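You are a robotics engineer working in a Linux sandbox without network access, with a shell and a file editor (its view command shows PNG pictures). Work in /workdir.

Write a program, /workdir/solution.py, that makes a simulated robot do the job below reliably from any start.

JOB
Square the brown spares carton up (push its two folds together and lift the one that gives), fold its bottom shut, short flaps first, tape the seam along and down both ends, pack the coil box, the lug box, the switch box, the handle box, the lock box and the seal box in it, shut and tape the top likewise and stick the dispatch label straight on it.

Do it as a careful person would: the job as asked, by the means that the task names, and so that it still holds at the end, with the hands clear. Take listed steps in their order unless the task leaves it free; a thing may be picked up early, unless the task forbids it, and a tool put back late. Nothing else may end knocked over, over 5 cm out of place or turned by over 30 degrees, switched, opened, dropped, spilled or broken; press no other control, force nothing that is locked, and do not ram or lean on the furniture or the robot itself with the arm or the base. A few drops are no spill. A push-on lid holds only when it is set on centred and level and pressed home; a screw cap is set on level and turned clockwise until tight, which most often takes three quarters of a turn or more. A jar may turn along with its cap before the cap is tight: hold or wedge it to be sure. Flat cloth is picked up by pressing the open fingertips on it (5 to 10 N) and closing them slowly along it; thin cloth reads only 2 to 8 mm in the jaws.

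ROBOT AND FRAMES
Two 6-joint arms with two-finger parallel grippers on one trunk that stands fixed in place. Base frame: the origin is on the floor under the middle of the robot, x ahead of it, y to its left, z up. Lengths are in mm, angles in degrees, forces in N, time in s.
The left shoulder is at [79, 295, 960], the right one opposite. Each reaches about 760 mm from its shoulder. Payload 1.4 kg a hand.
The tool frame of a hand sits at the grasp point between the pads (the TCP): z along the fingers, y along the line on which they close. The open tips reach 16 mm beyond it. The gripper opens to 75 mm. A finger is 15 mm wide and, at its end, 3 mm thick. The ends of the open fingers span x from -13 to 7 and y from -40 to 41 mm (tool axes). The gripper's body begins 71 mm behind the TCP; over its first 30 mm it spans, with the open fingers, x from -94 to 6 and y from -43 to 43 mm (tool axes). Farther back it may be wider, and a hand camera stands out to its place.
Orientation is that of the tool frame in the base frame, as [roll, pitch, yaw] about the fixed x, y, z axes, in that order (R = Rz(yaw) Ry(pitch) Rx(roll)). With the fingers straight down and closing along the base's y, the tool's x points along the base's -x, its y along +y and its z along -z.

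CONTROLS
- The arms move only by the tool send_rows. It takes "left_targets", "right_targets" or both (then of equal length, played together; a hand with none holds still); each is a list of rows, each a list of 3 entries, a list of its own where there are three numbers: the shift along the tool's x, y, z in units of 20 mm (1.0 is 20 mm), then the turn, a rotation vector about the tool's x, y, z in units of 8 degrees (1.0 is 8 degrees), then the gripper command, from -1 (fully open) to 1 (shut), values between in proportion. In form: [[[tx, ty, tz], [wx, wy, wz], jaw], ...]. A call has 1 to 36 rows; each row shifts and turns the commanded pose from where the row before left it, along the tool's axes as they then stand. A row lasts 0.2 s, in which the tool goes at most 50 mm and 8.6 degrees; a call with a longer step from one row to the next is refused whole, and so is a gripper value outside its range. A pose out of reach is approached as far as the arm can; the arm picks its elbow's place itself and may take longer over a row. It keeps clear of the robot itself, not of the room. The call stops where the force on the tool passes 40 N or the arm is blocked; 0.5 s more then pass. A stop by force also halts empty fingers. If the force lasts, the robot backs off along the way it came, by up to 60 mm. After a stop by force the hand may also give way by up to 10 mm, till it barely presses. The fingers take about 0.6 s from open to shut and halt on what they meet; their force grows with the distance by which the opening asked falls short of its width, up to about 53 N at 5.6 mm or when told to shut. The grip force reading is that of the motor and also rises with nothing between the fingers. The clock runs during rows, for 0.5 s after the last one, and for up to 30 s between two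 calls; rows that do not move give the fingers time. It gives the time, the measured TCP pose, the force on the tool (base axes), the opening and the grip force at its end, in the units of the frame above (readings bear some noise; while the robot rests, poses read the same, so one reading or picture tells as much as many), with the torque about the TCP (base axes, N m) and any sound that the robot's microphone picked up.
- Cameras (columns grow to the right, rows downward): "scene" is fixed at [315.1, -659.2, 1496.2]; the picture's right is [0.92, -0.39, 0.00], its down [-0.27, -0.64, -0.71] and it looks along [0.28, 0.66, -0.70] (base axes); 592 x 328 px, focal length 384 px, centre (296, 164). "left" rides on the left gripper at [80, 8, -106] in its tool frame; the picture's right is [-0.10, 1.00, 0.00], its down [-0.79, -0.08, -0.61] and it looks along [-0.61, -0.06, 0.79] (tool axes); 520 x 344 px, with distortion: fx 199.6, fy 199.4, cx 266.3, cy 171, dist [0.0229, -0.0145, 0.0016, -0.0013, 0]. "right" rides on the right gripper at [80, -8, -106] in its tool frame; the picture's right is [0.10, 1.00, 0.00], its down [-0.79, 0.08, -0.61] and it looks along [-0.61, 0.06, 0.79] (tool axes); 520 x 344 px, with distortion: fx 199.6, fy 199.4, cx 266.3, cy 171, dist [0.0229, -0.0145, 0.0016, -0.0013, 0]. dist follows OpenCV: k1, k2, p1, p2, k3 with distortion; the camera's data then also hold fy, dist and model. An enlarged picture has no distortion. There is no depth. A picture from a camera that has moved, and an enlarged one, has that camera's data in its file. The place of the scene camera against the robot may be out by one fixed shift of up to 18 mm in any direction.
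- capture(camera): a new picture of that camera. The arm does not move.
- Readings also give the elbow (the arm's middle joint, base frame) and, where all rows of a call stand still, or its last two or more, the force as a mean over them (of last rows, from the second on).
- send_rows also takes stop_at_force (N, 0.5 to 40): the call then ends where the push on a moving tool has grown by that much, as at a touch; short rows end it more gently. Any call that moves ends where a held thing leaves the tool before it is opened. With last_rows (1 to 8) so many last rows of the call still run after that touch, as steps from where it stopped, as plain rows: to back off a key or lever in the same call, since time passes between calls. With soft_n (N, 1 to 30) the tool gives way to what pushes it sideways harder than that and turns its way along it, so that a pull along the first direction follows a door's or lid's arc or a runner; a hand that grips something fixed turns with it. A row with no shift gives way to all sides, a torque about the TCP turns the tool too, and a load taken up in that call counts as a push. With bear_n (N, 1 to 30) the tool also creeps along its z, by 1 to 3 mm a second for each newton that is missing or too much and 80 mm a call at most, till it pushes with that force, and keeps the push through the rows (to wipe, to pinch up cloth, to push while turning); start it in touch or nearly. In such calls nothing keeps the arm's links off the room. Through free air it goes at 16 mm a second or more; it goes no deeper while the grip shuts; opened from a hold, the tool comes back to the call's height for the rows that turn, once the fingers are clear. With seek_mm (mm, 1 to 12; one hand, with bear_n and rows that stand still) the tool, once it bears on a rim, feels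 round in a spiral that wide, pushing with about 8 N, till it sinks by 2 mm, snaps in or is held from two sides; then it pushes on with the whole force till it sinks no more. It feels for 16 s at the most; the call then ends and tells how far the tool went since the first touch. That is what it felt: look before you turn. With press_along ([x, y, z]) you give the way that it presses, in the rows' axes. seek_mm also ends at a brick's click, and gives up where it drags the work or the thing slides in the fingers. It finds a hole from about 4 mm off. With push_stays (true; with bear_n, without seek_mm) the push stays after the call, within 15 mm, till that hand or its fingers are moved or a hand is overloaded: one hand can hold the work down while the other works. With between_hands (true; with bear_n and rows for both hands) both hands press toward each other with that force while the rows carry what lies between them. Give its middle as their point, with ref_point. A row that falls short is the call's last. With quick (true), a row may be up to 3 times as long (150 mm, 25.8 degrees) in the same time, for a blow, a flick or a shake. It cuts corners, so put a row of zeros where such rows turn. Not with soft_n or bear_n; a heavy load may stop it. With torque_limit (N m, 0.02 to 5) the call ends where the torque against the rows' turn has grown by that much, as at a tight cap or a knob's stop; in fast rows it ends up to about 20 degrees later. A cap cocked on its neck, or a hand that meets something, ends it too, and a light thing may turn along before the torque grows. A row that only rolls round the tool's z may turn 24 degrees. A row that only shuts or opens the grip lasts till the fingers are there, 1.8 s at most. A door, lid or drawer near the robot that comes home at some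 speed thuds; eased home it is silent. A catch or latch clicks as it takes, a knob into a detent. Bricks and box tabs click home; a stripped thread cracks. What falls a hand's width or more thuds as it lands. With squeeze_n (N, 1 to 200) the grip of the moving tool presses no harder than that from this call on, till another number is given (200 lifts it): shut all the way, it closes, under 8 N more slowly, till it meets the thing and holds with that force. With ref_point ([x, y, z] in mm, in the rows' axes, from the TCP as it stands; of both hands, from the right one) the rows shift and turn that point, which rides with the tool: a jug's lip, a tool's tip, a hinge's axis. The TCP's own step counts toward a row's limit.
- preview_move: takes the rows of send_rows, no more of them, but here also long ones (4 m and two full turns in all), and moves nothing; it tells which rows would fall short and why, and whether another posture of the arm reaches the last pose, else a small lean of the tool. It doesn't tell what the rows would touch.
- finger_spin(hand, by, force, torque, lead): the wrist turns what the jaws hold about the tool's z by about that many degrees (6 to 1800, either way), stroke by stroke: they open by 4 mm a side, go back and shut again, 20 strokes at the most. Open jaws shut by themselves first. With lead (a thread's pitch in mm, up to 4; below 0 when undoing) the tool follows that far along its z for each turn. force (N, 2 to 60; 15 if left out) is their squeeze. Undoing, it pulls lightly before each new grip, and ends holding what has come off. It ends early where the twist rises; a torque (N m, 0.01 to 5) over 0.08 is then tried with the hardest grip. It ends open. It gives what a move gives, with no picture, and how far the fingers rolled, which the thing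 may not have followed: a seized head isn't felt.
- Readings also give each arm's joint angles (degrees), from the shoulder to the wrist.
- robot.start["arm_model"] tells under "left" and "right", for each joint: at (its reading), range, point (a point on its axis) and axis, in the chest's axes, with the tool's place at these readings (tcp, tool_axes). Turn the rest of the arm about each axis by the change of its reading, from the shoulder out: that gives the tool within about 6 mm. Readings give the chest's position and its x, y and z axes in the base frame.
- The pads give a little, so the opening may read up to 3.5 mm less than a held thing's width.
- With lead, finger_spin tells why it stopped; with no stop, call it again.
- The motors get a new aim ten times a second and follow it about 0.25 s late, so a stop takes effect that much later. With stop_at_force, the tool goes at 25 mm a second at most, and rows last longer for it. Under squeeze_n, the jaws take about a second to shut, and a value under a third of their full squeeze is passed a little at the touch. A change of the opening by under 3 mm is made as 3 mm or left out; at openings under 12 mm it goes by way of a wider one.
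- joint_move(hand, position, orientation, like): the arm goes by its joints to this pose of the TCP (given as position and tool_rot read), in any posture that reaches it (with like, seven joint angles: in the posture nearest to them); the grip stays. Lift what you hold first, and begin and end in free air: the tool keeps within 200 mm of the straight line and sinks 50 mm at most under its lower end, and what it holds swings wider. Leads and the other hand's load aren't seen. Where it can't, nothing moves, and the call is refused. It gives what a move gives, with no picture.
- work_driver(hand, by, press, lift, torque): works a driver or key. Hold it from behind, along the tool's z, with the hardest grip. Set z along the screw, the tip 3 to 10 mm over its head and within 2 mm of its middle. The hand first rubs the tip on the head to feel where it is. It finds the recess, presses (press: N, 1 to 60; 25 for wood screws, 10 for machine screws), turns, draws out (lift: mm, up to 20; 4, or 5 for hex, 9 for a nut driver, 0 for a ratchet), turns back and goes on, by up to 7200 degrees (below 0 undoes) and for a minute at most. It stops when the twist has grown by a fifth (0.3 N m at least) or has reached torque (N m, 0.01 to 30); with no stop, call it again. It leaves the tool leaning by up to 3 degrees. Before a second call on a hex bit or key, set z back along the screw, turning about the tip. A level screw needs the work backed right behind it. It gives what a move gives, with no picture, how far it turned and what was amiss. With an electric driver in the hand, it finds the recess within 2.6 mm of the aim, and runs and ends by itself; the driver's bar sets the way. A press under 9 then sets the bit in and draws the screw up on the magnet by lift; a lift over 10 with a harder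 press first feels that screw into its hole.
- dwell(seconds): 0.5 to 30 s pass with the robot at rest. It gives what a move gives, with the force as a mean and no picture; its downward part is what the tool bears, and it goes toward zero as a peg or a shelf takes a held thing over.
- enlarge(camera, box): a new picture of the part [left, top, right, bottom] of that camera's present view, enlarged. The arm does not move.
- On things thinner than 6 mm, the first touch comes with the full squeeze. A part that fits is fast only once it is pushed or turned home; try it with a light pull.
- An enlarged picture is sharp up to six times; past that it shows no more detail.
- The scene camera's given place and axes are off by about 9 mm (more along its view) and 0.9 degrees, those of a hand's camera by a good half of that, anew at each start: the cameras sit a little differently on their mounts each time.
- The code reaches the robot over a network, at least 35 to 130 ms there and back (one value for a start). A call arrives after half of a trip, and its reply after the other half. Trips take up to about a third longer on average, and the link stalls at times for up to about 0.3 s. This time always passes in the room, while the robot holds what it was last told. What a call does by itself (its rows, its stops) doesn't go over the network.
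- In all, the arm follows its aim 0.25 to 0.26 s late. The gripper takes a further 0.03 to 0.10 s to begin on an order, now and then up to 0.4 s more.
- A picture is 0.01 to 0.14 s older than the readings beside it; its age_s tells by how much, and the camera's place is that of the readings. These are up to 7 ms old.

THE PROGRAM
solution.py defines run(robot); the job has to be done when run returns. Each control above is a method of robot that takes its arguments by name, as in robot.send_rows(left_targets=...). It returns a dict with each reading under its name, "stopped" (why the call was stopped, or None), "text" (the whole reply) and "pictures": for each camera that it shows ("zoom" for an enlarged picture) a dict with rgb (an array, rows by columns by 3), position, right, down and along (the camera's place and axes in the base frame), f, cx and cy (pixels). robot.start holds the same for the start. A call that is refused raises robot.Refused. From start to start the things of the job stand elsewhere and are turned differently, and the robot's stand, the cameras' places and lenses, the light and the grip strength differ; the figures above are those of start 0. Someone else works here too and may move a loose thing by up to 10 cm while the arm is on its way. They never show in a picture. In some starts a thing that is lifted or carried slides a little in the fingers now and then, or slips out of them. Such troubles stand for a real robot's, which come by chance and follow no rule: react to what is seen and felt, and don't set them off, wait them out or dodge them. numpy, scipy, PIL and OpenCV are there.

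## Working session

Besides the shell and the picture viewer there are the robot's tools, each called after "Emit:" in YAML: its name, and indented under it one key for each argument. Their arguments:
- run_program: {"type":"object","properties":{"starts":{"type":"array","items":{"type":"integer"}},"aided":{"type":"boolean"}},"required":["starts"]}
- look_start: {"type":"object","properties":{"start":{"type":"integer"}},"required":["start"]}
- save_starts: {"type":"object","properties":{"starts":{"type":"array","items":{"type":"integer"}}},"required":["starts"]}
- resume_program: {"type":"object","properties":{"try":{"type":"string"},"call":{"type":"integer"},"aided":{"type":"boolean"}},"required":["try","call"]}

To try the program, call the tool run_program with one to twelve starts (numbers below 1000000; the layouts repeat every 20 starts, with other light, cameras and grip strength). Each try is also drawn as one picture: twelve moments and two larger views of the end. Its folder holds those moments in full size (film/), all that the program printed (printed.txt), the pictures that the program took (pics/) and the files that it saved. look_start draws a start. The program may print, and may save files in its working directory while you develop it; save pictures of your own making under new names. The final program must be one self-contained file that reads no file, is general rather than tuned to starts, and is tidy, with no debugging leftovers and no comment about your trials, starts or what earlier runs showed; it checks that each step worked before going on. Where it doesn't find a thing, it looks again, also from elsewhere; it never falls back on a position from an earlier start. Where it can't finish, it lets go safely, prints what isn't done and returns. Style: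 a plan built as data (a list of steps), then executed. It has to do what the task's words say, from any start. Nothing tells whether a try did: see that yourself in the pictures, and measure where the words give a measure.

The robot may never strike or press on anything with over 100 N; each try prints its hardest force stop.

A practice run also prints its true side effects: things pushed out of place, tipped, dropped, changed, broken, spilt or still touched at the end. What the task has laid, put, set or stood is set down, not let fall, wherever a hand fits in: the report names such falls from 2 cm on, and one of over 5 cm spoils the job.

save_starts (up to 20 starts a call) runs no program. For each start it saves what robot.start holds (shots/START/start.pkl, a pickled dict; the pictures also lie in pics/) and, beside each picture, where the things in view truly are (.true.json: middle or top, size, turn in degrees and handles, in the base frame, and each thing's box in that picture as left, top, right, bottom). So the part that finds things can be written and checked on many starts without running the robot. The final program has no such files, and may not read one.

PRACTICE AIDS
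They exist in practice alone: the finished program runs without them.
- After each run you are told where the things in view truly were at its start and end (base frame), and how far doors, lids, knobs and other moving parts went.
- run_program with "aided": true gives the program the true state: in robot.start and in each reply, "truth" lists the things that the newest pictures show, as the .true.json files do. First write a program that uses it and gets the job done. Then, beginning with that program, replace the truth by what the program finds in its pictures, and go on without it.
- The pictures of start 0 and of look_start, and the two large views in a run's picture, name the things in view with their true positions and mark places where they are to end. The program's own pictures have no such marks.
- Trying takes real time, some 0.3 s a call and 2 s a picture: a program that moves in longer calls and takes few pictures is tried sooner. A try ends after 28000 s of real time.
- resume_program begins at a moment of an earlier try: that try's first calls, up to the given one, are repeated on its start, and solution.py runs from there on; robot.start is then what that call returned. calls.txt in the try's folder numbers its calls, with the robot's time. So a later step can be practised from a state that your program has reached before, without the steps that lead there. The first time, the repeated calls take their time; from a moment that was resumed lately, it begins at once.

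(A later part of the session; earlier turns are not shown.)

Emit:
run_program:
  starts: [63,64,65,66,67,68,69,70,71,72]
  aided: true

```text
start 63: the program ran to its end; ended at 1870 s after 1084 calls; force stops 0; side effects: none; picture: runs/088_start63/film.png
truly, at the start (base frame, mm): coil box middle [543.0, 224.0, 759.0], turned 28.0 degrees; brown spares carton inside top [459.0, -61.0, 818.0], turned -91.0 degrees; lug box middle [555.0, 121.0, 757.0], turned -178.0 degrees; switch box middle [622.0, 124.0, 755.0], turned 11.0 degrees; handle box middle [501.0, 379.0, 754.0], turned 161.0 degrees; lock box middle [386.0, 300.0, 753.0], turned 24.0 degrees; seal box middle [449.0, 172.0, 752.0], turned 78.0 degrees; dispatch label middle [644.0, 253.0, 815.0], turned -85.0 degrees; brown spares carton front bottom flap middle [415.0, -61.0, 742.0], turned to 0.0 degrees (shut 90.0, open 0.0); brown spares carton left bottom flap middle [419.0, -25.0, 748.0], turned to 0.0 degrees (shut 90.0, open 0.0); brown spares carton back bottom flap middle [413.0, -210.0, 751.0], turned to 0.0 degrees (shut 90.0, open 0.0); brown spares carton left wall middle [504.0, -26.0, 748.0], turned to 2.0 degrees (shut 90.0, open 0.0); brown spares carton back wall middle [502.0, -211.0, 751.0], turned to 178.0 degrees (shut 90.0, open 0.0); brown spares carton left top flap middle [589.0, -27.0, 748.0], turned to 0.0 degrees (shut 90.0, open 0.0); brown spares carton front top flap middle [593.0, -62.0, 742.0], turned to 0.0 degrees (shut 90.0, open 0.0); brown spares carton back top flap middle [591.0, -212.0, 751.0], turned to 0.0 degrees (shut 90.0, open 0.0)
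truly, at the end (base frame, mm): brown spares carton middle [472.0, -79.0, 792.0], turned -35.0 degrees; seal box middle [513.0, -164.0, 759.0], turned 55.0 degrees; dispatch label middle [453.0, -112.0, 845.0], turned -125.0 degrees; brown spares carton back top flap middle [405.0, -174.0, 843.0], turned to 90.2 degrees (shut 90.0, open 0.0); brown spares carton left top flap middle [367.0, -100.0, 839.0], turned to 89.9 degrees (shut 90.0, open 0.0); brown spares carton back wall middle [383.0, -205.0, 792.0], turned to 90.1 degrees (shut 90.0, open 0.0); brown spares carton right top flap middle [488.0, -184.0, 839.0], turned to 90.4 degrees (shut 90.0, open 0.0); brown spares carton front top flap middle [450.0, -110.0, 843.0], turned to 90.2 degrees (shut 90.0, open 0.0); brown spares carton left wall middle [336.0, -78.0, 792.0], turned to 89.9 degrees (shut 90.0, open 0.0); brown spares carton back bottom flap middle [405.0, -174.0, 742.0], turned to 90.0 degrees (shut 90.0, open 0.0); brown spares carton left bottom flap middle [367.0, -100.0, 745.0], turned to 89.7 degrees (shut 90.0, open 0.0); brown spares carton right wall middle [519.0, -206.0, 792.0], turned to 89.9 degrees (shut 90.0, open 0.0)
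truly, parts that move: brown spares carton front bottom flap turns from 90 (shut) to 0 (open) degrees: 0 at the start, -4 to 90.6 on the way, 90 at the end; brown spares carton left bottom flap turns from 90 (shut) to 0 (open) degrees: 0 at the start, 0 to 154.1 on the way, 89.7 at the end; brown spares carton back bottom flap turns from 90 (shut) to 0 (open) degrees: 0 at the start, -4.3 to 90.6 on the way, 90 at the end; brown spares carton left wall turns from 90 (shut) to 0 (open) degrees: 2 at the start, 2 to 103.1 on the way, 89.9 at the end; brown spares carton back wall turns from 90 (shut) to 0 (open) degrees: 178 at the start, 45 to 178 on the way, 90.1 at the end; brown spares carton left top flap turns from 90 (shut) to 0 (open) degrees: 0 at the start, -0.2 to 143.4 on the way, 89.9 at the end; brown spares carton front top flap turns from 90 (shut) to 0 (open) degrees: 0 at the start, 0 to 90.3 on the way, 90.2 at the end; brown spares carton back top flap turns from 90 (shut) to 0 (open) degrees: 0 at the start, 0 to 90.4 on the way, 90.2 at the end

start 64: the program ran to its end; ended at 2651 s after 1582 calls; force stops 0; side effects: none; picture: runs/088_start64/film.png
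truly, at the start (base frame, mm): brown spares carton middle [432.0, -178.0, 742.0], turned -59.0 degrees; coil box middle [429.0, 105.0, 759.0], turned 74.0 degrees; brown spares carton inside top [394.0, -201.0, 818.0], turned -59.0 degrees; lug box middle [565.0, 81.0, 757.0], turned 92.0 degrees; switch box middle [570.0, 300.0, 755.0], turned -180.0 degrees; handle box middle [360.0, -18.0, 754.0], turned -90.0 degrees; lock box middle [365.0, 205.0, 753.0], turned -146.0 degrees; seal box middle [337.0, 109.0, 752.0], turned -66.0 degrees; dispatch label middle [654.0, 66.0, 815.0], turned -95.0 degrees; brown spares carton left bottom flap middle [341.0, -191.0, 748.0], turned to 0.0 degrees (shut 90.0, open 0.0); brown spares carton front bottom flap middle [356.0, -223.0, 742.0], turned to 0.0 degrees (shut 90.0, open 0.0); brown spares carton left wall middle [414.0, -148.0, 748.0], turned to 2.0 degrees (shut 90.0, open 0.0); brown spares carton left top flap middle [487.0, -104.0, 748.0], turned to 0.0 degrees (shut 90.0, open 0.0); brown spares carton back bottom flap middle [433.0, -352.0, 751.0], turned to 0.0 degrees (shut 90.0, open 0.0); brown spares carton front top flap middle [508.0, -132.0, 742.0], turned to 0.0 degrees (shut 90.0, open 0.0); brown spares carton back wall middle [509.0, -306.0, 751.0], turned to 178.0 degrees (shut 90.0, open 0.0)
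truly, at the end (base frame, mm): brown spares carton middle [470.0, -72.0, 792.0], turned -34.0 degrees; dispatch label middle [451.0, -112.0, 845.0], turned -124.0 degrees; brown spares carton back top flap middle [409.0, -170.0, 843.0], turned to 90.2 degrees (shut 90.0, open 0.0); brown spares carton left top flap middle [368.0, -94.0, 839.0], turned to 89.9 degrees (shut 90.0, open 0.0); brown spares carton back wall middle [387.0, -201.0, 792.0], turned to 91.9 degrees (shut 90.0, open 0.0); brown spares carton right top flap middle [489.0, -179.0, 839.0], turned to 89.9 degrees (shut 90.0, open 0.0); brown spares carton front top flap middle [448.0, -104.0, 843.0], turned to 90.1 degrees (shut 90.0, open 0.0); brown spares carton left wall middle [336.0, -74.0, 792.0], turned to 88.1 degrees (shut 90.0, open 0.0); brown spares carton right wall middle [521.0, -200.0, 792.0], turned to 88.1 degrees (shut 90.0, open 0.0)
truly, parts that move: brown spares carton left bottom flap turns from 90 (shut) to 0 (open) degrees: 0 at the start, 0 to 149 on the way, 89.7 at the end; brown spares carton front bottom flap turns from 90 (shut) to 0 (open) degrees: 0 at the start, -1.5 to 90.4 on the way, 90 at the end; brown spares carton left wall turns from 90 (shut) to 0 (open) degrees: 2 at the start, 2 to 102.5 on the way, 88.1 at the end; brown spares carton left top flap turns from 90 (shut) to 0 (open) degrees: 0 at the start, -4 to 143.6 on the way, 89.9 at the end; brown spares carton back bottom flap turns from 90 (shut) to 0 (open) degrees: 0 at the start, -1.5 to 90.3 on the way, 90 at the end; brown spares carton front top flap turns from 90 (shut) to 0 (open) degrees: 0 at the start, 0 to 90.3 on the way, 90.1 at the end; brown spares carton back wall turns from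 90 (shut) to 0 (open) degrees: 178 at the start, 45 to 178 on the way, 91.9 at the end; brown spares carton back top flap turns from 90 (shut) to 0 (open) degrees: 0 at the start, -0.6 to 90.3 on the way, 90.2 at the end

start 65: the program ran to its end; ended at 1867 s after 1191 calls; force stops 0; side effects: none; picture: runs/088_start65/film.png
truly, at the start (base frame, mm): coil box middle [556.0, 253.0, 759.0], turned -175.0 degrees; brown spares carton inside top [475.0, -178.0, 818.0], turned -92.0 degrees; lug box middle [531.0, 6.0, 757.0], turned -16.0 degrees; switch box middle [646.0, 160.0, 755.0], turned 164.0 degrees; handle box middle [419.0, 165.0, 754.0], turned -153.0 degrees; lock box middle [434.0, 65.0, 753.0], turned -102.0 degrees; seal box middle [452.0, -4.0, 752.0], turned 55.0 degrees; dispatch label middle [680.0, 4.0, 815.0], turned -60.0 degrees; brown spares carton left bottom flap middle [436.0, -142.0, 748.0], turned to 0.0 degrees (shut 90.0, open 0.0); brown spares carton front bottom flap middle [431.0, -177.0, 742.0], turned to 0.0 degrees (shut 90.0, open 0.0); brown spares carton back bottom flap middle [426.0, -327.0, 751.0], turned to 0.0 degrees (shut 90.0, open 0.0); brown spares carton left wall middle [521.0, -144.0, 748.0], turned to 2.0 degrees (shut 90.0, open 0.0); brown spares carton back wall middle [515.0, -329.0, 751.0], turned to 178.0 degrees (shut 90.0, open 0.0); brown spares carton left top flap middle [605.0, -147.0, 748.0], turned to 0.0 degrees (shut 90.0, open 0.0); brown spares carton front top flap middle [608.0, -182.0, 742.0], turned to 0.0 degrees (shut 90.0, open 0.0); brown spares carton back top flap middle [604.0, -332.0, 751.0], turned to 0.0 degrees (shut 90.0, open 0.0)
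truly, at the end (base frame, mm): brown spares carton middle [466.0, -90.0, 792.0], turned -36.0 degrees; dispatch label middle [442.0, -126.0, 845.0], turned -125.0 degrees; brown spares carton back top flap middle [403.0, -187.0, 843.0], turned to 90.3 degrees (shut 90.0, open 0.0); brown spares carton left top flap middle [365.0, -109.0, 839.0], turned to 90.0 degrees (shut 90.0, open 0.0); brown spares carton back wall middle [381.0, -218.0, 792.0], turned to 92.5 degrees (shut 90.0, open 0.0); brown spares carton right top flap middle [482.0, -198.0, 839.0], turned to 90.0 degrees (shut 90.0, open 0.0); brown spares carton front top flap middle [443.0, -121.0, 843.0], turned to 90.3 degrees (shut 90.0, open 0.0); brown spares carton left wall middle [333.0, -88.0, 792.0], turned to 87.5 degrees (shut 90.0, open 0.0); brown spares carton right wall middle [514.0, -220.0, 792.0], turned to 87.5 degrees (shut 90.0, open 0.0); brown spares carton right bottom flap middle [482.0, -198.0, 745.0], turned to 89.7 degrees (shut 90.0, open 0.0)
truly, parts that move: brown spares carton left bottom flap turns from 90 (shut) to 0 (open) degrees: 0 at the start, 0 to 153.6 on the way, 89.7 at the end; brown spares carton front bottom flap turns from 90 (shut) to 0 (open) degrees: 0 at the start, 0 to 90.4 on the way, 90 at the end; brown spares carton back bottom flap turns from 90 (shut) to 0 (open) degrees: 0 at the start, -0.4 to 90.3 on the way, 90 at the end; brown spares carton left wall turns from 90 (shut) to 0 (open) degrees: 2 at the start, 2 to 102.3 on the way, 87.5 at the end; brown spares carton back wall turns from 90 (shut) to 0 (open) degrees: 178 at the start, 45 to 178 on the way, 92.5 at the end; brown spares carton left top flap turns from 90 (shut) to 0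 (open) degrees: 0 at the start, -7.3 to 143.6 on the way, 90 at the end; brown spares carton front top flap turns from 90 (shut) to 0 (open) degrees: 0 at the start, 0 to 90.3 on the way, 90.3 at the end; brown spares carton back top flap turns from 90 (shut) to 0 (open) degrees: 0 at the start, 0 to 90.3 on the way, 90.3 at the end

start 66: the program ran to its end; ended at 1116 s after 642 calls; force stops 0; side effects: none; picture: runs/088_start66/film.png
truly, at the start (base frame, mm): brown spares carton middle [520.0, -268.0, 742.0], turned -88.0 degrees; coil box middle [464.0, 77.0, 759.0], turned -10.0 degrees; brown spares carton inside top [476.0, -270.0, 818.0], turned -88.0 degrees; lug box middle [620.0, -49.0, 757.0], turned -61.0 degrees; switch box middle [547.0, 81.0, 755.0], turned 48.0 degrees; handle box middle [552.0, 213.0, 754.0], turned -30.0 degrees; lock box middle [514.0, -19.0, 753.0], turned -16.0 degrees; seal box middle [407.0, -3.0, 752.0], turned 99.0 degrees; dispatch label middle [695.0, 114.0, 815.0], turned -105.0 degrees; brown spares carton left bottom flap middle [434.0, -236.0, 748.0], turned to 0.0 degrees (shut 90.0, open 0.0); brown spares carton front bottom flap middle [431.0, -271.0, 742.0], turned to 0.0 degrees (shut 90.0, open 0.0); brown spares carton left wall middle [519.0, -233.0, 748.0], turned to 2.0 degrees (shut 90.0, open 0.0); brown spares carton back bottom flap middle [436.0, -421.0, 751.0], turned to 0.0 degrees (shut 90.0, open 0.0); brown spares carton right bottom flap middle [441.0, -456.0, 744.0], turned to -0.0 degrees (shut 90.0, open 0.0); brown spares carton back wall middle [525.0, -418.0, 751.0], turned to 178.0 degrees (shut 90.0, open 0.0); brown spares carton left top flap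 middle [604.0, -231.0, 748.0], turned to 0.0 degrees (shut 90.0, open 0.0)
truly, at the end (base frame, mm): brown spares carton middle [395.0, -207.0, 866.0], turned -32.0 degrees; coil box middle [430.0, 268.0, 759.0], turned -40.0 degrees; brown spares carton inside top [436.0, -142.0, 911.0], turned -32.0 degrees; lug box middle [601.0, 173.0, 757.0], turned -100.0 degrees; switch box middle [601.0, 295.0, 755.0], turned 60.0 degrees; handle box middle [552.0, 213.0, 754.0], turned -30.0 degrees; lock box middle [505.0, 143.0, 753.0], turned -80.0 degrees; seal box middle [427.0, 172.0, 752.0], turned 0.0 degrees; dispatch label middle [695.0, 114.0, 815.0], turned -105.0 degrees; brown spares carton front bottom flap middle [415.0, -175.0, 917.0], turned to 90.3 degrees (shut 90.0, open 0.0); brown spares carton left bottom flap middle [375.0, -106.0, 912.0], turned to 91.2 degrees (shut 90.0, open 0.0); brown spares carton left wall middle [344.0, -84.0, 866.0], turned to 87.4 degrees (shut 90.0, open 0.0); brown spares carton right bottom flap middle [502.0, -182.0, 913.0], turned to 90.2 degrees (shut 90.0, open 0.0); brown spares carton back bottom flap middle [462.0, -113.0, 917.0], turned to 90.3 degrees (shut 90.0, open 0.0); brown spares carton front top flap middle [395.0, -206.0, 778.0], turned to 1.5 degrees (shut 90.0, open 0.0); brown spares carton right wall middle [533.0, -203.0, 866.0], turned to 87.4 degrees (shut 90.0, open 0.0)
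truly, parts that move: brown spares carton left bottom flap turns from 90 (shut) to 0 (open) degrees: 0 at the start, 0 to 150.3 on the way, 91.2 at the end; brown spares carton front bottom flap turns from 90 (shut) to 0 (open) degrees: 0 at the start, -1.5 to 90.4 on the way, 90.3 at the end; brown spares carton left wall turns from 90 (shut) to 0 (open) degrees: 2 at the start, 2 to 101.5 on the way, 87.4 at the end; brown spares carton back bottom flap turns from 90 (shut) to 0 (open) degrees: 0 at the start, -1.5 to 90.3 on the way, 90.3 at the end; brown spares carton right bottom flap turns from 90 (shut) to 0 (open) degrees: -0 at the start, -0 to 145.2 on the way, 90.2 at the end; brown spares carton back wall turns from 90 (shut) to 0 (open) degrees: 178 at the start, 45 to 178 on the way, 92.6 at the end; brown spares carton left top flap turns from 90 (shut) to 0 (open) degrees: 0 at the start, 0 to 0 on the way, 0 at the end; brown spares carton front top flap turns from 90 (shut) to 0 (open) degrees: 0 at the start, 0 to 2.2 on the way, 1.5 at the end
FAILED 14 tape the left end of the bottom

start 67: the program ran to its end; ended at 1783 s after 1068 calls; force stops 0; side effects: none; picture: runs/088_start67/film.png
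truly, at the start (base frame, mm): brown spares carton middle [430.0, -90.0, 742.0], turned -90.0 degrees; coil box middle [488.0, 293.0, 759.0], turned -1.0 degrees; brown spares carton inside top [385.0, -90.0, 818.0], turned -90.0 degrees; lug box middle [342.0, 326.0, 757.0], turned 164.0 degrees; switch box middle [434.0, 60.0, 755.0], turned 12.0 degrees; handle box middle [275.0, 266.0, 754.0], turned -1.0 degrees; lock box middle [288.0, 160.0, 753.0], turned 34.0 degrees; seal box middle [414.0, 139.0, 752.0], turned 17.0 degrees; dispatch label middle [590.0, 130.0, 815.0], turned -90.0 degrees; brown spares carton front bottom flap middle [341.0, -90.0, 742.0], turned to 0.0 degrees (shut 90.0, open 0.0); brown spares carton left bottom flap middle [345.0, -55.0, 748.0], turned to 0.0 degrees (shut 90.0, open 0.0); brown spares carton back bottom flap middle [341.0, -240.0, 751.0], turned to 0.0 degrees (shut 90.0, open 0.0); brown spares carton left wall middle [430.0, -55.0, 748.0], turned to 2.0 degrees (shut 90.0, open 0.0); brown spares carton back wall middle [430.0, -240.0, 751.0], turned to 178.0 degrees (shut 90.0, open 0.0); brown spares carton left top flap middle [515.0, -55.0, 748.0], turned to 0.0 degrees (shut 90.0, open 0.0); brown spares carton front top flap middle [519.0, -90.0, 742.0], turned to 0.0 degrees (shut 90.0, open 0.0)
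truly, at the end (base frame, mm): brown spares carton middle [464.0, -77.0, 792.0], turned -34.0 degrees; seal box middle [502.0, -157.0, 759.0], turned 57.0 degrees; dispatch label middle [438.0, -115.0, 845.0], turned -125.0 degrees; brown spares carton back top flap middle [398.0, -172.0, 843.0], turned to 90.2 degrees (shut 90.0, open 0.0); brown spares carton left top flap middle [358.0, -100.0, 839.0], turned to 89.9 degrees (shut 90.0, open 0.0); brown spares carton back wall middle [376.0, -204.0, 792.0], turned to 89.2 degrees (shut 90.0, open 0.0); brown spares carton left wall middle [327.0, -79.0, 792.0], turned to 90.8 degrees (shut 90.0, open 0.0); brown spares carton front top flap middle [442.0, -109.0, 843.0], turned to 90.2 degrees (shut 90.0, open 0.0); brown spares carton right top flap middle [482.0, -181.0, 839.0], turned to 89.9 degrees (shut 90.0, open 0.0); brown spares carton back bottom flap middle [398.0, -172.0, 742.0], turned to 90.0 degrees (shut 90.0, open 0.0); brown spares carton right wall middle [513.0, -203.0, 792.0], turned to 90.8 degrees (shut 90.0, open 0.0)
truly, parts that move: brown spares carton front bottom flap turns from 90 (shut) to 0 (open) degrees: 0 at the start, -7.1 to 90.5 on the way, 90 at the end; brown spares carton left bottom flap turns from 90 (shut) to 0 (open) degrees: 0 at the start, 0 to 158.8 on the way, 89.7 at the end; brown spares carton back bottom flap turns from 90 (shut) to 0 (open) degrees: 0 at the start, -7.1 to 90.6 on the way, 90 at the end; brown spares carton left wall turns from 90 (shut) to 0 (open) degrees: 2 at the start, 2 to 101.3 on the way, 90.8 at the end; brown spares carton back wall turns from 90 (shut) to 0 (open) degrees: 178 at the start, 45 to 178 on the way, 89.2 at the end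; brown spares carton left top flap turns from 90 (shut) to 0 (open) degrees: 0 at the start, 0 to 143.4 on the way, 89.9 at the end; brown spares carton front top flap turns from 90 (shut) to 0 (open) degrees: 0 at the start, 0 to 90.3 on the way, 90.2 at the end; brown spares carton back top flap turns from 90 (shut) to 0 (open) degrees: 0 at the start, -0.3 to 90.4 on the way, 90.2 at the end

start 68: the program ran to its end; ended at 1737 s after 1056 calls; force stops 0; side effects: none; picture: runs/088_start68/film.png
truly, at the start (base frame, mm): brown spares carton middle [444.0, -76.0, 742.0], turned -75.0 degrees; coil box middle [467.0, 178.0, 759.0], turned 159.0 degrees; brown spares carton inside top [401.0, -88.0, 818.0], turned -75.0 degrees; lug box middle [581.0, 239.0, 757.0], turned 72.0 degrees; switch box middle [602.0, 9.0, 755.0], turned -126.0 degrees; handle box middle [410.0, 379.0, 754.0], turned 63.0 degrees; lock box middle [517.0, 337.0, 753.0], turned -123.0 degrees; seal box middle [363.0, 180.0, 752.0], turned -20.0 degrees; dispatch label middle [620.0, 129.0, 815.0], turned -96.0 degrees; brown spares carton left bottom flap middle [353.0, -64.0, 748.0], turned to 0.0 degrees (shut 90.0, open 0.0); brown spares carton front bottom flap middle [358.0, -99.0, 742.0], turned to 0.0 degrees (shut 90.0, open 0.0); brown spares carton left wall middle [435.0, -42.0, 748.0], turned to 2.0 degrees (shut 90.0, open 0.0); brown spares carton back bottom flap middle [397.0, -244.0, 751.0], turned to 0.0 degrees (shut 90.0, open 0.0); brown spares carton back wall middle [483.0, -221.0, 751.0], turned to 178.0 degrees (shut 90.0, open 0.0); brown spares carton left top flap middle [517.0, -20.0, 748.0], turned to 0.0 degrees (shut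 90.0, open 0.0); brown spares carton front top flap middle [530.0, -53.0, 742.0], turned to 0.0 degrees (shut 90.0, open 0.0)
truly, at the end (base frame, mm): brown spares carton middle [466.0, -78.0, 792.0], turned -35.0 degrees; seal box middle [506.0, -164.0, 759.0], turned 56.0 degrees; dispatch label middle [443.0, -116.0, 845.0], turned -124.0 degrees; brown spares carton back top flap middle [405.0, -176.0, 843.0], turned to 90.3 degrees (shut 90.0, open 0.0); brown spares carton back wall middle [383.0, -208.0, 792.0], turned to 92.5 degrees (shut 90.0, open 0.0); brown spares carton left top flap middle [365.0, -100.0, 839.0], turned to 90.0 degrees (shut 90.0, open 0.0); brown spares carton right top flap middle [484.0, -186.0, 839.0], turned to 90.0 degrees (shut 90.0, open 0.0); brown spares carton front top flap middle [444.0, -110.0, 843.0], turned to 90.2 degrees (shut 90.0, open 0.0); brown spares carton left wall middle [332.0, -79.0, 792.0], turned to 87.5 degrees (shut 90.0, open 0.0); brown spares carton back bottom flap middle [405.0, -176.0, 742.0], turned to 90.0 degrees (shut 90.0, open 0.0); brown spares carton left bottom flap middle [365.0, -100.0, 745.0], turned to 89.7 degrees (shut 90.0, open 0.0); brown spares carton right wall middle [516.0, -207.0, 792.0], turned to 87.5 degrees (shut 90.0, open 0.0)
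truly, parts that move: brown spares carton left bottom flap turns from 90 (shut) to 0 (open) degrees: 0 at the start, 0 to 151.5 on the way, 89.7 at the end; brown spares carton front bottom flap turns from 90 (shut) to 0 (open) degrees: 0 at the start, 0 to 90.4 on the way, 90 at the end; brown spares carton left wall turns from 90 (shut) to 0 (open) degrees: 2 at the start, 2 to 101.7 on the way, 87.5 at the end; brown spares carton back bottom flap turns from 90 (shut) to 0 (open) degrees: 0 at the start, 0 to 90.4 on the way, 90 at the end; brown spares carton back wall turns from 90 (shut) to 0 (open) degrees: 178 at the start, 45 to 178 on the way, 92.5 at the end; brown spares carton left top flap turns from 90 (shut) to 0 (open) degrees: 0 at the start, -4.5 to 143.5 on the way, 90 at the end; brown spares carton front top flap turns from 90 (shut) to 0 (open) degrees: 0 at the start, 0 to 90.3 on the way, 90.2 at the end; brown spares carton back top flap turns from 90 (shut) to 0 (open) degrees: 0 at the start, 0 to 90.3 on the way, 90.3 at the end

start 69: the program ran to its end; ended at 1840 s after 1077 calls; force stops 0; side effects: none; picture: runs/088_start69/film.png
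truly, at the start (base frame, mm): brown spares carton middle [477.0, -241.0, 742.0], turned -77.0 degrees; coil box middle [449.0, 150.0, 759.0], turned 6.0 degrees; brown spares carton inside top [434.0, -250.0, 818.0], turned -77.0 degrees; lug box middle [576.0, 98.0, 757.0], turned 117.0 degrees; switch box middle [470.0, -58.0, 755.0], turned 173.0 degrees; handle box middle [336.0, 131.0, 754.0], turned -73.0 degrees; lock box middle [420.0, 55.0, 753.0], turned -129.0 degrees; seal box middle [327.0, -99.0, 752.0], turned 79.0 degrees; dispatch label middle [563.0, -22.0, 815.0], turned -85.0 degrees; brown spares carton left bottom flap middle [387.0, -225.0, 748.0], turned to 0.0 degrees (shut 90.0, open 0.0); brown spares carton front bottom flap middle [391.0, -260.0, 742.0], turned to 0.0 degrees (shut 90.0, open 0.0); brown spares carton left wall middle [470.0, -206.0, 748.0], turned to 2.0 degrees (shut 90.0, open 0.0); brown spares carton back bottom flap middle [424.0, -406.0, 751.0], turned to 0.0 degrees (shut 90.0, open 0.0); brown spares carton back wall middle [510.0, -387.0, 751.0], turned to 178.0 degrees (shut 90.0, open 0.0); brown spares carton left top flap middle [553.0, -188.0, 748.0], turned to 0.0 degrees (shut 90.0, open 0.0); brown spares carton front top flap middle [564.0, -221.0, 742.0], turned to 0.0 degrees (shut 90.0, open 0.0)
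truly, at the end (base frame, mm): brown spares carton middle [459.0, -104.0, 792.0], turned -34.0 degrees; seal box middle [499.0, -188.0, 759.0], turned 56.0 degrees; dispatch label middle [431.0, -136.0, 845.0], turned -124.0 degrees; brown spares carton back top flap middle [399.0, -203.0, 843.0], turned to 90.2 degrees (shut 90.0, open 0.0); brown spares carton left top flap middle [358.0, -127.0, 839.0], turned to 89.9 degrees (shut 90.0, open 0.0); brown spares carton back wall middle [378.0, -234.0, 792.0], turned to 92.5 degrees (shut 90.0, open 0.0); brown spares carton front top flap middle [438.0, -135.0, 843.0], turned to 90.1 degrees (shut 90.0, open 0.0); brown spares carton right top flap middle [479.0, -212.0, 839.0], turned to 90.0 degrees (shut 90.0, open 0.0); brown spares carton left wall middle [326.0, -106.0, 792.0], turned to 87.5 degrees (shut 90.0, open 0.0); brown spares carton left bottom flap middle [358.0, -127.0, 745.0], turned to 89.7 degrees (shut 90.0, open 0.0); brown spares carton right wall middle [511.0, -232.0, 792.0], turned to 87.5 degrees (shut 90.0, open 0.0); brown spares carton front bottom flap middle [438.0, -135.0, 742.0], turned to 90.0 degrees (shut 90.0, open 0.0)
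truly, parts that move: brown spares carton left bottom flap turns from 90 (shut) to 0 (open) degrees: 0 at the start, 0 to 149.4 on the way, 89.7 at the end; brown spares carton front bottom flap turns from 90 (shut) to 0 (open) degrees: 0 at the start, 0 to 90.4 on the way, 90 at the end; brown spares carton left wall turns from 90 (shut) to 0 (open) degrees: 2 at the start, 2 to 102.3 on the way, 87.5 at the end; brown spares carton back bottom flap turns from 90 (shut) to 0 (open) degrees: 0 at the start, 0 to 90.3 on the way, 90 at the end; brown spares carton back wall turns from 90 (shut) to 0 (open) degrees: 178 at the start, 45 to 178 on the way, 92.5 at the end; brown spares carton left top flap turns from 90 (shut) to 0 (open) degrees: 0 at the start, -1.9 to 143.6 on the way, 89.9 at the end; brown spares carton front top flap turns from 90 (shut) to 0 (open) degrees: 0 at the start, 0 to 90.3 on the way, 90.1 at the end; brown spares carton back top flap turns from 90 (shut) to 0 (open) degrees: 0 at the start, -0.1 to 90.3 on the way, 90.2 at the end

start 70: the program ran to its end; ended at 1893 s after 1117 calls; force stops 0; side effects: none; picture: runs/088_start70/film.png
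truly, at the start (base frame, mm): brown spares carton middle [419.0, -220.0, 742.0], turned -73.0 degrees; coil box middle [455.0, 224.0, 759.0], turned -151.0 degrees; brown spares carton inside top [376.0, -233.0, 818.0], turned -73.0 degrees; lug box middle [335.0, 205.0, 757.0], turned 51.0 degrees; switch box middle [329.0, -35.0, 755.0], turned 64.0 degrees; handle box middle [565.0, 228.0, 754.0], turned 178.0 degrees; lock box middle [326.0, 67.0, 753.0], turned -156.0 degrees; seal box middle [410.0, -6.0, 752.0], turned 52.0 degrees; dispatch label middle [556.0, 57.0, 815.0], turned -76.0 degrees; brown spares carton left bottom flap middle [327.0, -211.0, 748.0], turned to 0.0 degrees (shut 90.0, open 0.0); brown spares carton front bottom flap middle [334.0, -246.0, 742.0], turned to 0.0 degrees (shut 90.0, open 0.0); brown spares carton left wall middle [409.0, -187.0, 748.0], turned to 2.0 degrees (shut 90.0, open 0.0); brown spares carton left top flap middle [490.0, -162.0, 748.0], turned to 0.0 degrees (shut 90.0, open 0.0); brown spares carton front top flap middle [504.0, -195.0, 742.0], turned to 0.0 degrees (shut 90.0, open 0.0); brown spares carton back bottom flap middle [377.0, -389.0, 751.0], turned to 0.0 degrees (shut 90.0, open 0.0); brown spares carton back wall middle [462.0, -364.0, 751.0], turned to 178.0 degrees (shut 90.0, open 0.0)
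truly, at the end (base frame, mm): brown spares carton middle [478.0, -76.0, 792.0], turned -35.0 degrees; seal box middle [513.0, -156.0, 759.0], turned 55.0 degrees; dispatch label middle [454.0, -113.0, 845.0], turned -123.0 degrees; brown spares carton back top flap middle [417.0, -175.0, 843.0], turned to 90.2 degrees (shut 90.0, open 0.0); brown spares carton back wall middle [396.0, -206.0, 792.0], turned to 92.5 degrees (shut 90.0, open 0.0); brown spares carton left top flap middle [377.0, -98.0, 839.0], turned to 89.9 degrees (shut 90.0, open 0.0); brown spares carton right top flap middle [497.0, -184.0, 839.0], turned to 89.9 degrees (shut 90.0, open 0.0); brown spares carton front top flap middle [456.0, -108.0, 843.0], turned to 90.2 degrees (shut 90.0, open 0.0); brown spares carton left wall middle [345.0, -77.0, 792.0], turned to 87.5 degrees (shut 90.0, open 0.0); brown spares carton back bottom flap middle [417.0, -175.0, 742.0], turned to 90.0 degrees (shut 90.0, open 0.0); brown spares carton right wall middle [529.0, -205.0, 792.0], turned to 87.5 degrees (shut 90.0, open 0.0); label feeder middle [581.0, 63.0, 777.0], turned -75.0 degrees
truly, parts that move: brown spares carton left bottom flap turns from 90 (shut) to 0 (open) degrees: 0 at the start, 0 to 150.3 on the way, 89.7 at the end; brown spares carton front bottom flap turns from 90 (shut) to 0 (open) degrees: 0 at the start, 0 to 90.4 on the way, 90 at the end; brown spares carton left wall turns from 90 (shut) to 0 (open) degrees: 2 at the start, 2 to 101.3 on the way, 87.5 at the end; brown spares carton left top flap turns from 90 (shut) to 0 (open) degrees: 0 at the start, -1.7 to 143.6 on the way, 89.9 at the end; brown spares carton front top flap turns from 90 (shut) to 0 (open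) degrees: 0 at the start, 0 to 90.3 on the way, 90.2 at the end; brown spares carton back bottom flap turns from 90 (shut) to 0 (open) degrees: 0 at the start, 0 to 90.3 on the way, 90 at the end; brown spares carton back wall turns from 90 (shut) to 0 (open) degrees: 178 at the start, 45 to 178 on the way, 92.5 at the end; brown spares carton right wall turns from 90 (shut) to 0 (open) degrees: 2 at the start, 2 to 135 on the way, 87.5 at the end

start 71: the program ran to its end; ended at 1732 s after 1053 calls; force stops 0; side effects: none; picture: runs/088_start71/film.png
truly, at the start (base frame, mm): coil box middle [370.0, 344.0, 759.0], turned -166.0 degrees; brown spares carton inside top [471.0, -129.0, 818.0], turned -100.0 degrees; lug box middle [405.0, 119.0, 757.0], turned -59.0 degrees; switch box middle [307.0, 27.0, 755.0], turned -175.0 degrees; handle box middle [320.0, -107.0, 754.0], turned -141.0 degrees; lock box middle [565.0, 335.0, 753.0], turned 125.0 degrees; seal box middle [527.0, 257.0, 752.0], turned 76.0 degrees; dispatch label middle [566.0, 140.0, 815.0], turned -77.0 degrees; brown spares carton front bottom flap middle [427.0, -122.0, 742.0], turned to 0.0 degrees (shut 90.0, open 0.0); brown spares carton left bottom flap middle [437.0, -88.0, 748.0], turned to 0.0 degrees (shut 90.0, open 0.0); brown spares carton back bottom flap middle [402.0, -270.0, 751.0], turned to 0.0 degrees (shut 90.0, open 0.0); brown spares carton left wall middle [521.0, -102.0, 748.0], turned to 2.0 degrees (shut 90.0, open 0.0); brown spares carton back wall middle [490.0, -284.0, 751.0], turned to 178.0 degrees (shut 90.0, open 0.0); label feeder middle [591.0, 146.0, 777.0], turned -77.0 degrees; brown spares carton left top flap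 middle [604.0, -116.0, 748.0], turned to 0.0 degrees (shut 90.0, open 0.0); brown spares carton front top flap middle [602.0, -151.0, 742.0], turned to 0.0 degrees (shut 90.0, open 0.0)
truly, at the end (base frame, mm): brown spares carton middle [468.0, -77.0, 792.0], turned -35.0 degrees; seal box middle [515.0, -162.0, 759.0], turned 55.0 degrees; dispatch label middle [445.0, -117.0, 845.0], turned -126.0 degrees; brown spares carton back top flap middle [407.0, -176.0, 843.0], turned to 90.3 degrees (shut 90.0, open 0.0); brown spares carton back wall middle [385.0, -207.0, 792.0], turned to 92.6 degrees (shut 90.0, open 0.0); brown spares carton left top flap middle [367.0, -98.0, 839.0], turned to 90.0 degrees (shut 90.0, open 0.0); brown spares carton right top flap middle [486.0, -186.0, 839.0], turned to 90.4 degrees (shut 90.0, open 0.0); brown spares carton left wall middle [335.0, -78.0, 792.0], turned to 87.4 degrees (shut 90.0, open 0.0); brown spares carton front top flap middle [446.0, -109.0, 843.0], turned to 90.2 degrees (shut 90.0, open 0.0); label feeder middle [591.0, 146.0, 777.0], turned -77.0 degrees; brown spares carton right wall middle [518.0, -206.0, 792.0], turned to 87.4 degrees (shut 90.0, open 0.0)
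truly, parts that move: brown spares carton front bottom flap turns from 90 (shut) to 0 (open) degrees: 0 at the start, -4.3 to 90.4 on the way, 90 at the end; brown spares carton left bottom flap turns from 90 (shut) to 0 (open) degrees: 0 at the start, 0 to 153 on the way, 89.7 at the end; brown spares carton back bottom flap turns from 90 (shut) to 0 (open) degrees: 0 at the start, -4.5 to 90.3 on the way, 90 at the end; brown spares carton left wall turns from 90 (shut) to 0 (open) degrees: 2 at the start, 2 to 102.6 on the way, 87.4 at the end; brown spares carton back wall turns from 90 (shut) to 0 (open) degrees: 178 at the start, 45 to 178 on the way, 92.6 at the end; brown spares carton left top flap turns from 90 (shut) to 0 (open) degrees: 0 at the start, -3 to 143.6 on the way, 90 at the end; brown spares carton front top flap turns from 90 (shut) to 0 (open) degrees: 0 at the start, -0.1 to 90.3 on the way, 90.2 at the end; brown spares carton back top flap turns from 90 (shut) to 0 (open) degrees: 0 at the start, 0 to 90.4 on the way, 90.3 at the end

start 72: the program ran to its end; ended at 1858 s after 1102 calls; force stops 0; side effects: none; picture: runs/088_start72/film.png
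truly, at the start (base frame, mm): brown spares carton middle [490.0, -46.0, 742.0], turned -69.0 degrees; coil box middle [525.0, 384.0, 759.0], turned -177.0 degrees; brown spares carton inside top [449.0, -62.0, 818.0], turned -69.0 degrees; lug box middle [492.0, 127.0, 757.0], turned -71.0 degrees; switch box middle [548.0, 256.0, 755.0], turned -138.0 degrees; handle box middle [448.0, 239.0, 754.0], turned -12.0 degrees; lock box middle [407.0, 338.0, 753.0], turned 171.0 degrees; seal box middle [404.0, 130.0, 752.0], turned -47.0 degrees; dispatch label middle [728.0, 149.0, 815.0], turned -63.0 degrees; brown spares carton left bottom flap middle [398.0, -44.0, 748.0], turned to 0.0 degrees (shut 90.0, open 0.0); brown spares carton front bottom flap middle [407.0, -78.0, 742.0], turned to 0.0 degrees (shut 90.0, open 0.0); brown spares carton left wall middle [478.0, -13.0, 748.0], turned to 2.0 degrees (shut 90.0, open 0.0); brown spares carton back bottom flap middle [460.0, -218.0, 751.0], turned to 0.0 degrees (shut 90.0, open 0.0); brown spares carton right bottom flap middle [476.0, -249.0, 744.0], turned to -0.0 degrees (shut 90.0, open 0.0); brown spares carton back wall middle [543.0, -186.0, 751.0], turned to 178.0 degrees (shut 90.0, open 0.0); brown spares carton left top flap middle [557.0, 17.0, 748.0], turned to 0.0 degrees (shut 90.0, open 0.0)
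truly, at the end (base frame, mm): brown spares carton middle [477.0, -72.0, 792.0], turned -34.0 degrees; seal box middle [514.0, -155.0, 759.0], turned -124.0 degrees; dispatch label middle [456.0, -109.0, 845.0], turned -125.0 degrees; brown spares carton back top flap middle [413.0, -168.0, 843.0], turned to 90.3 degrees (shut 90.0, open 0.0); brown spares carton back wall middle [391.0, -200.0, 792.0], turned to 90.5 degrees (shut 90.0, open 0.0); brown spares carton left top flap middle [373.0, -95.0, 839.0], turned to 90.0 degrees (shut 90.0, open 0.0); brown spares carton right top flap middle [495.0, -178.0, 839.0], turned to 90.4 degrees (shut 90.0, open 0.0); brown spares carton left wall middle [341.0, -73.0, 792.0], turned to 89.5 degrees (shut 90.0, open 0.0); brown spares carton front top flap middle [455.0, -104.0, 843.0], turned to 90.3 degrees (shut 90.0, open 0.0); brown spares carton back bottom flap middle [413.0, -168.0, 742.0], turned to 90.0 degrees (shut 90.0, open 0.0); brown spares carton right wall middle [527.0, -199.0, 792.0], turned to 89.5 degrees (shut 90.0, open 0.0)
truly, parts that move: brown spares carton left bottom flap turns from 90 (shut) to 0 (open) degrees: 0 at the start, 0 to 149.3 on the way, 89.7 at the end; brown spares carton front bottom flap turns from 90 (shut) to 0 (open) degrees: 0 at the start, 0 to 90.4 on the way, 90 at the end; brown spares carton left wall turns from 90 (shut) to 0 (open) degrees: 2 at the start, 2 to 101.3 on the way, 89.5 at the end; brown spares carton back bottom flap turns from 90 (shut) to 0 (open) degrees: 0 at the start, 0 to 90.4 on the way, 90 at the end; brown spares carton right bottom flap turns from 90 (shut) to 0 (open) degrees: -0 at the start, -0.1 to 148.2 on the way, 89.7 at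 the end; brown spares carton back wall turns from 90 (shut) to 0 (open) degrees: 178 at the start, 45 to 178 on the way, 90.5 at the end; brown spares carton left top flap turns from 90 (shut) to 0 (open) degrees: 0 at the start, 0 to 143.5 on the way, 90 at the end; brown spares carton right wall turns from 90 (shut) to 0 (open) degrees: 2 at the start, 2 to 135 on the way, 89.5 at the end
```

```bash
cd /workdir/dev; cat sm; N=14 W=170 ./sm 088; grep -h "held \[" ../runs/088*/log.txt; grep -h "   label" ../runs/088*/log.txt | cut -c1-32 | awk 'NR%2==0' | tr '\n' ';'
```

```text
#!/bin/bash
# only the unusual lines of a run's logs
n=$(ls /workdir/runs | tail -1 | cut -c1-3); for r in ${@:-$n}; do for d in /workdir/runs/${r}*; do echo "# $(basename $d)"; awk '/^==/{h=$0; if($0~/AGAIN/){print h; h=""}; next} /EXC|NOT OK|NO WAY|FAILED|FINISHED|Error|MOVED|off|File|!!/{ if($0~/!!/ && $0~/^[^{]*\{.heard.: .(snap|rip|, )*.\}$/) next; if(h!="")print h; h=""; if($0~/NOT OK/)print s; print} /seen/{s=$0}' $d/log.txt | cut -c1-${W:-190} | tail -${N:-25}; done; done
# 088_start63
== 19 pack the coil box  #384
  !! 403 793.1 {'stopped': 'stopped in row 3 (left hand): the held thing left the tool; the commanded pose is now the measured one'}
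   EXC act Trouble('stopped in row 3 (left hand): the held thing left the tool; the commanded pose is now the measured one') #405 ['pack', 'move_box', 'pick_box', 'move',
   seen (398,-144,-90) corner 90  (0,0,0,0) | true bt=1 ft=1 lw=90 c(478,-149,792) -90 90
   NOT OK
== 38 rub it down  #1037
FINISHED real 2704 s
# 088_start64
   EXC done Trouble('stopped in row 6 (right hand): the held thing left the tool; the commanded pose is now the measured one') #669 ['taped', 'see_carton', 'rest', 'swing
== 14 tape the left end of the bottom AGAIN 2 #669
== 15 lay the tape gun down  #734
  !! 737 1325.8 {'stopped': 'stopped in row 5 (right hand): the held thing left the tool; the commanded pose is now the measured one'}
   EXC act Trouble('stopped in row 5 (right hand): the held thing left the tool; the commanded pose is now the measured one') #739 ['lay_gun_down', 'put_gun', 'swing', 's
   seen (426,-148,-34) corner 88  (90,90,90,90) | true bb=90 fb=90 ft=1 lb=90 rb=89 rw=88 c(385,-206,866) -34 90
   NOT OK
== 33 tape the left end of the top  #1354
  !! 1355 2270.3 {'stopped': 'stopped in row 7 (right hand): the held thing left the tool; the commanded pose is now the measured one', 'heard': 'thud'}
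   EXC act Trouble('stopped in row 7 (right hand): the held thing left the tool; the commanded pose is now the measured one') #1357 ['tape', 'begin', 'swing', 'swing', 's
   seen (424,-140,-34) corner 92  (90,90,90,90) | true bb=90 bt=90 ft=90 lt=90 lw=88 rt=90 c(470,-72,792) -34 90
   NOT OK
== 38 rub it down  #1535
FINISHED real 3503 s
# 088_start65
== 30 tape the right half of the top  #927
   seen (420,-159,-36) corner 93  (90,90,90,90) | true bt=90 ft=90 lt=90 lw=87 rb=89 rt=90 c(466,-90,792) -36 90
   NOT OK
== 30 tape the right half of the top AGAIN 1 #957
== 38 rub it down  #1140
FINISHED real 2722 s
# 088_start66
   EXC act Trouble('there is no way to move the tape gun') #588 ['tape', 'fetch_gun', 'shift_gun', 'needed']
   seen (428,-142,-32) corner 89  (90,90,90,90) | true bb=90 fb=90 ft=1 lb=91 lw=87 rb=90 c(395,-207,866) -32 90
   NOT OK
== 14 tape the left end of the bottom AGAIN 2 #600
   NO WAY r  cost1.94 margin(-6,-6,-6,-6) q3 carton=15 table=53 own() sep=429
   EXC act Trouble('there is no way to move the tape gun') #609 ['tape', 'fetch_gun', 'shift_gun', 'needed']
   seen (429,-141,-32) corner 89  (90,90,90,90) | true bb=90 fb=90 ft=1 lb=91 lw=87 rb=90 c(395,-207,866) -32 90
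   NOT OK
== 14 tape the left end of the bottom AGAIN 3 #621
   NO WAY r  cost1.97 margin(-6,-6,-6,-6) q3 carton=14 table=53 own() sep=426
   EXC act Trouble('there is no way to move the tape gun') #630 ['tape', 'fetch_gun', 'shift_gun', 'needed']
   seen (429,-141,-33) corner 89  (90,90,90,90) | true bb=90 fb=90 ft=1 lb=91 lw=87 rb=90 c(395,-207,866) -32 90
   NOT OK
FAILED
# 088_start67
== 38 rub it down  #1022
FINISHED real 2585 s
# 088_start68
== 38 rub it down  #1008
FINISHED real 2556 s
# 088_start69
== 35 put it back in its place  #963
   gun off (-4,1,0) 20.5 17.0
== 38 rub it down  #1027
FINISHED real 2748 s
# 088_start70
== 0 find everything  #0
   hands off #38 l(276,225,1070) e(-12,8,-9) F(0,0,0) g0 r(277,-223,1070) e(-11,-6,-9) F(0,-1,0) g0 lw=2 c(419,-220,742) -73 0
== 2 slide the flat carton into reach  #109
   seen (395,-276,-77) corner 2 lying (0,0,0,0) | true lw=2 c(391,-206,742) -77 0
   NOT OK
== 2 slide the flat carton into reach AGAIN 1 #127
   seen (357,-263,-83) corner 2 lying (0,0,0,0) | true lw=2 c(363,-190,742) -83 0
   NOT OK
== 2 slide the flat carton into reach AGAIN 2 #139
== 38 rub it down  #1072
FINISHED real 2716 s
# 088_start71
== 2 slide the flat carton into reach  #83
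   seen (392,-234,-96) corner 2 lying (0,0,0,0) | true  c(407,-161,742) -97 0
   NOT OK
== 2 slide the flat carton into reach AGAIN 1 #98
== 38 rub it down  #1005
FINISHED real 2523 s
# 088_start72
== 2 slide the flat carton into reach  #44
   seen (458,-223,-90) corner 2 lying (0,0,0,0) | true rw=2 c(457,-145,742) -89 0
   NOT OK
== 2 slide the flat carton into reach AGAIN 1 #59
== 38 rub it down  #1052
FINISHED real 2594 s
   held [('(0,3,98,16)', '1.000 0.93'), ('(0,-6,99,16)', '1.229 1.00'), ('(0,-6,99,16)', '1.229 1.00')]
   held [('(0,3,98,16)', '1.000 0.99'), ('(0,1,100,16)', '1.025 0.99'), ('(-1,2,100,16)', '1.035 0.99')]
   held [('(60,3,98,18)', '1.000 0.94'), ('(60,-11,113,14)', '1.285 0.99'), ('(60,-11,113,14)', '1.285 0.99')]
   held [('(0,3,98,19)', '1.000 0.99'), ('(0,1,101,17)', '1.064 1.00'), ('(0,1,101,17)', '1.066 1.00')]
   held [('(0,3,98,18)', '1.000 0.95'), ('(0,-2,99,17)', '1.125 0.99'), ('(0,-2,99,17)', '1.125 0.99')]
   held [('(60,3,98,20)', '1.000 0.99'), ('(60,-6,114,19)', '1.220 0.99'), ('(58,-6,114,19)', '1.235 0.97')]
   held [('(45,3,98,18)', '1.000 0.99'), ('(45,1,100,18)', '1.017 0.99'), ('(45,1,100,18)', '1.017 0.99')]
   held [('(0,3,98,18)', '1.000 0.97'), ('(0,-5,102,18)', '1.084 0.96'), ('(-4,-1,100,18)', '1.127 0.97')]
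   held [('(15,3,98,16)', '1.000 0.99'), ('(15,4,100,18)', '1.019 1.00'), ('(14,4,100,18)', '1.022 1.00')]
   label (2,39,0) 0.25 0.9852842;   label (4,33,0) 0.0 0.98590671;   label (-1,34,0) 1.5 0.9786718;   label (1,31,0) -1.0 0.9728143;   label (0,33,0) 1.25 0.9816707;   label (-9,34,0) 0.0 0.9802804;   label (-3,32,0) 1.25 0.967043;   label (1,31,0) -0.25 0.981303;   label (2,35,0) -1.5 0.9861181;
```

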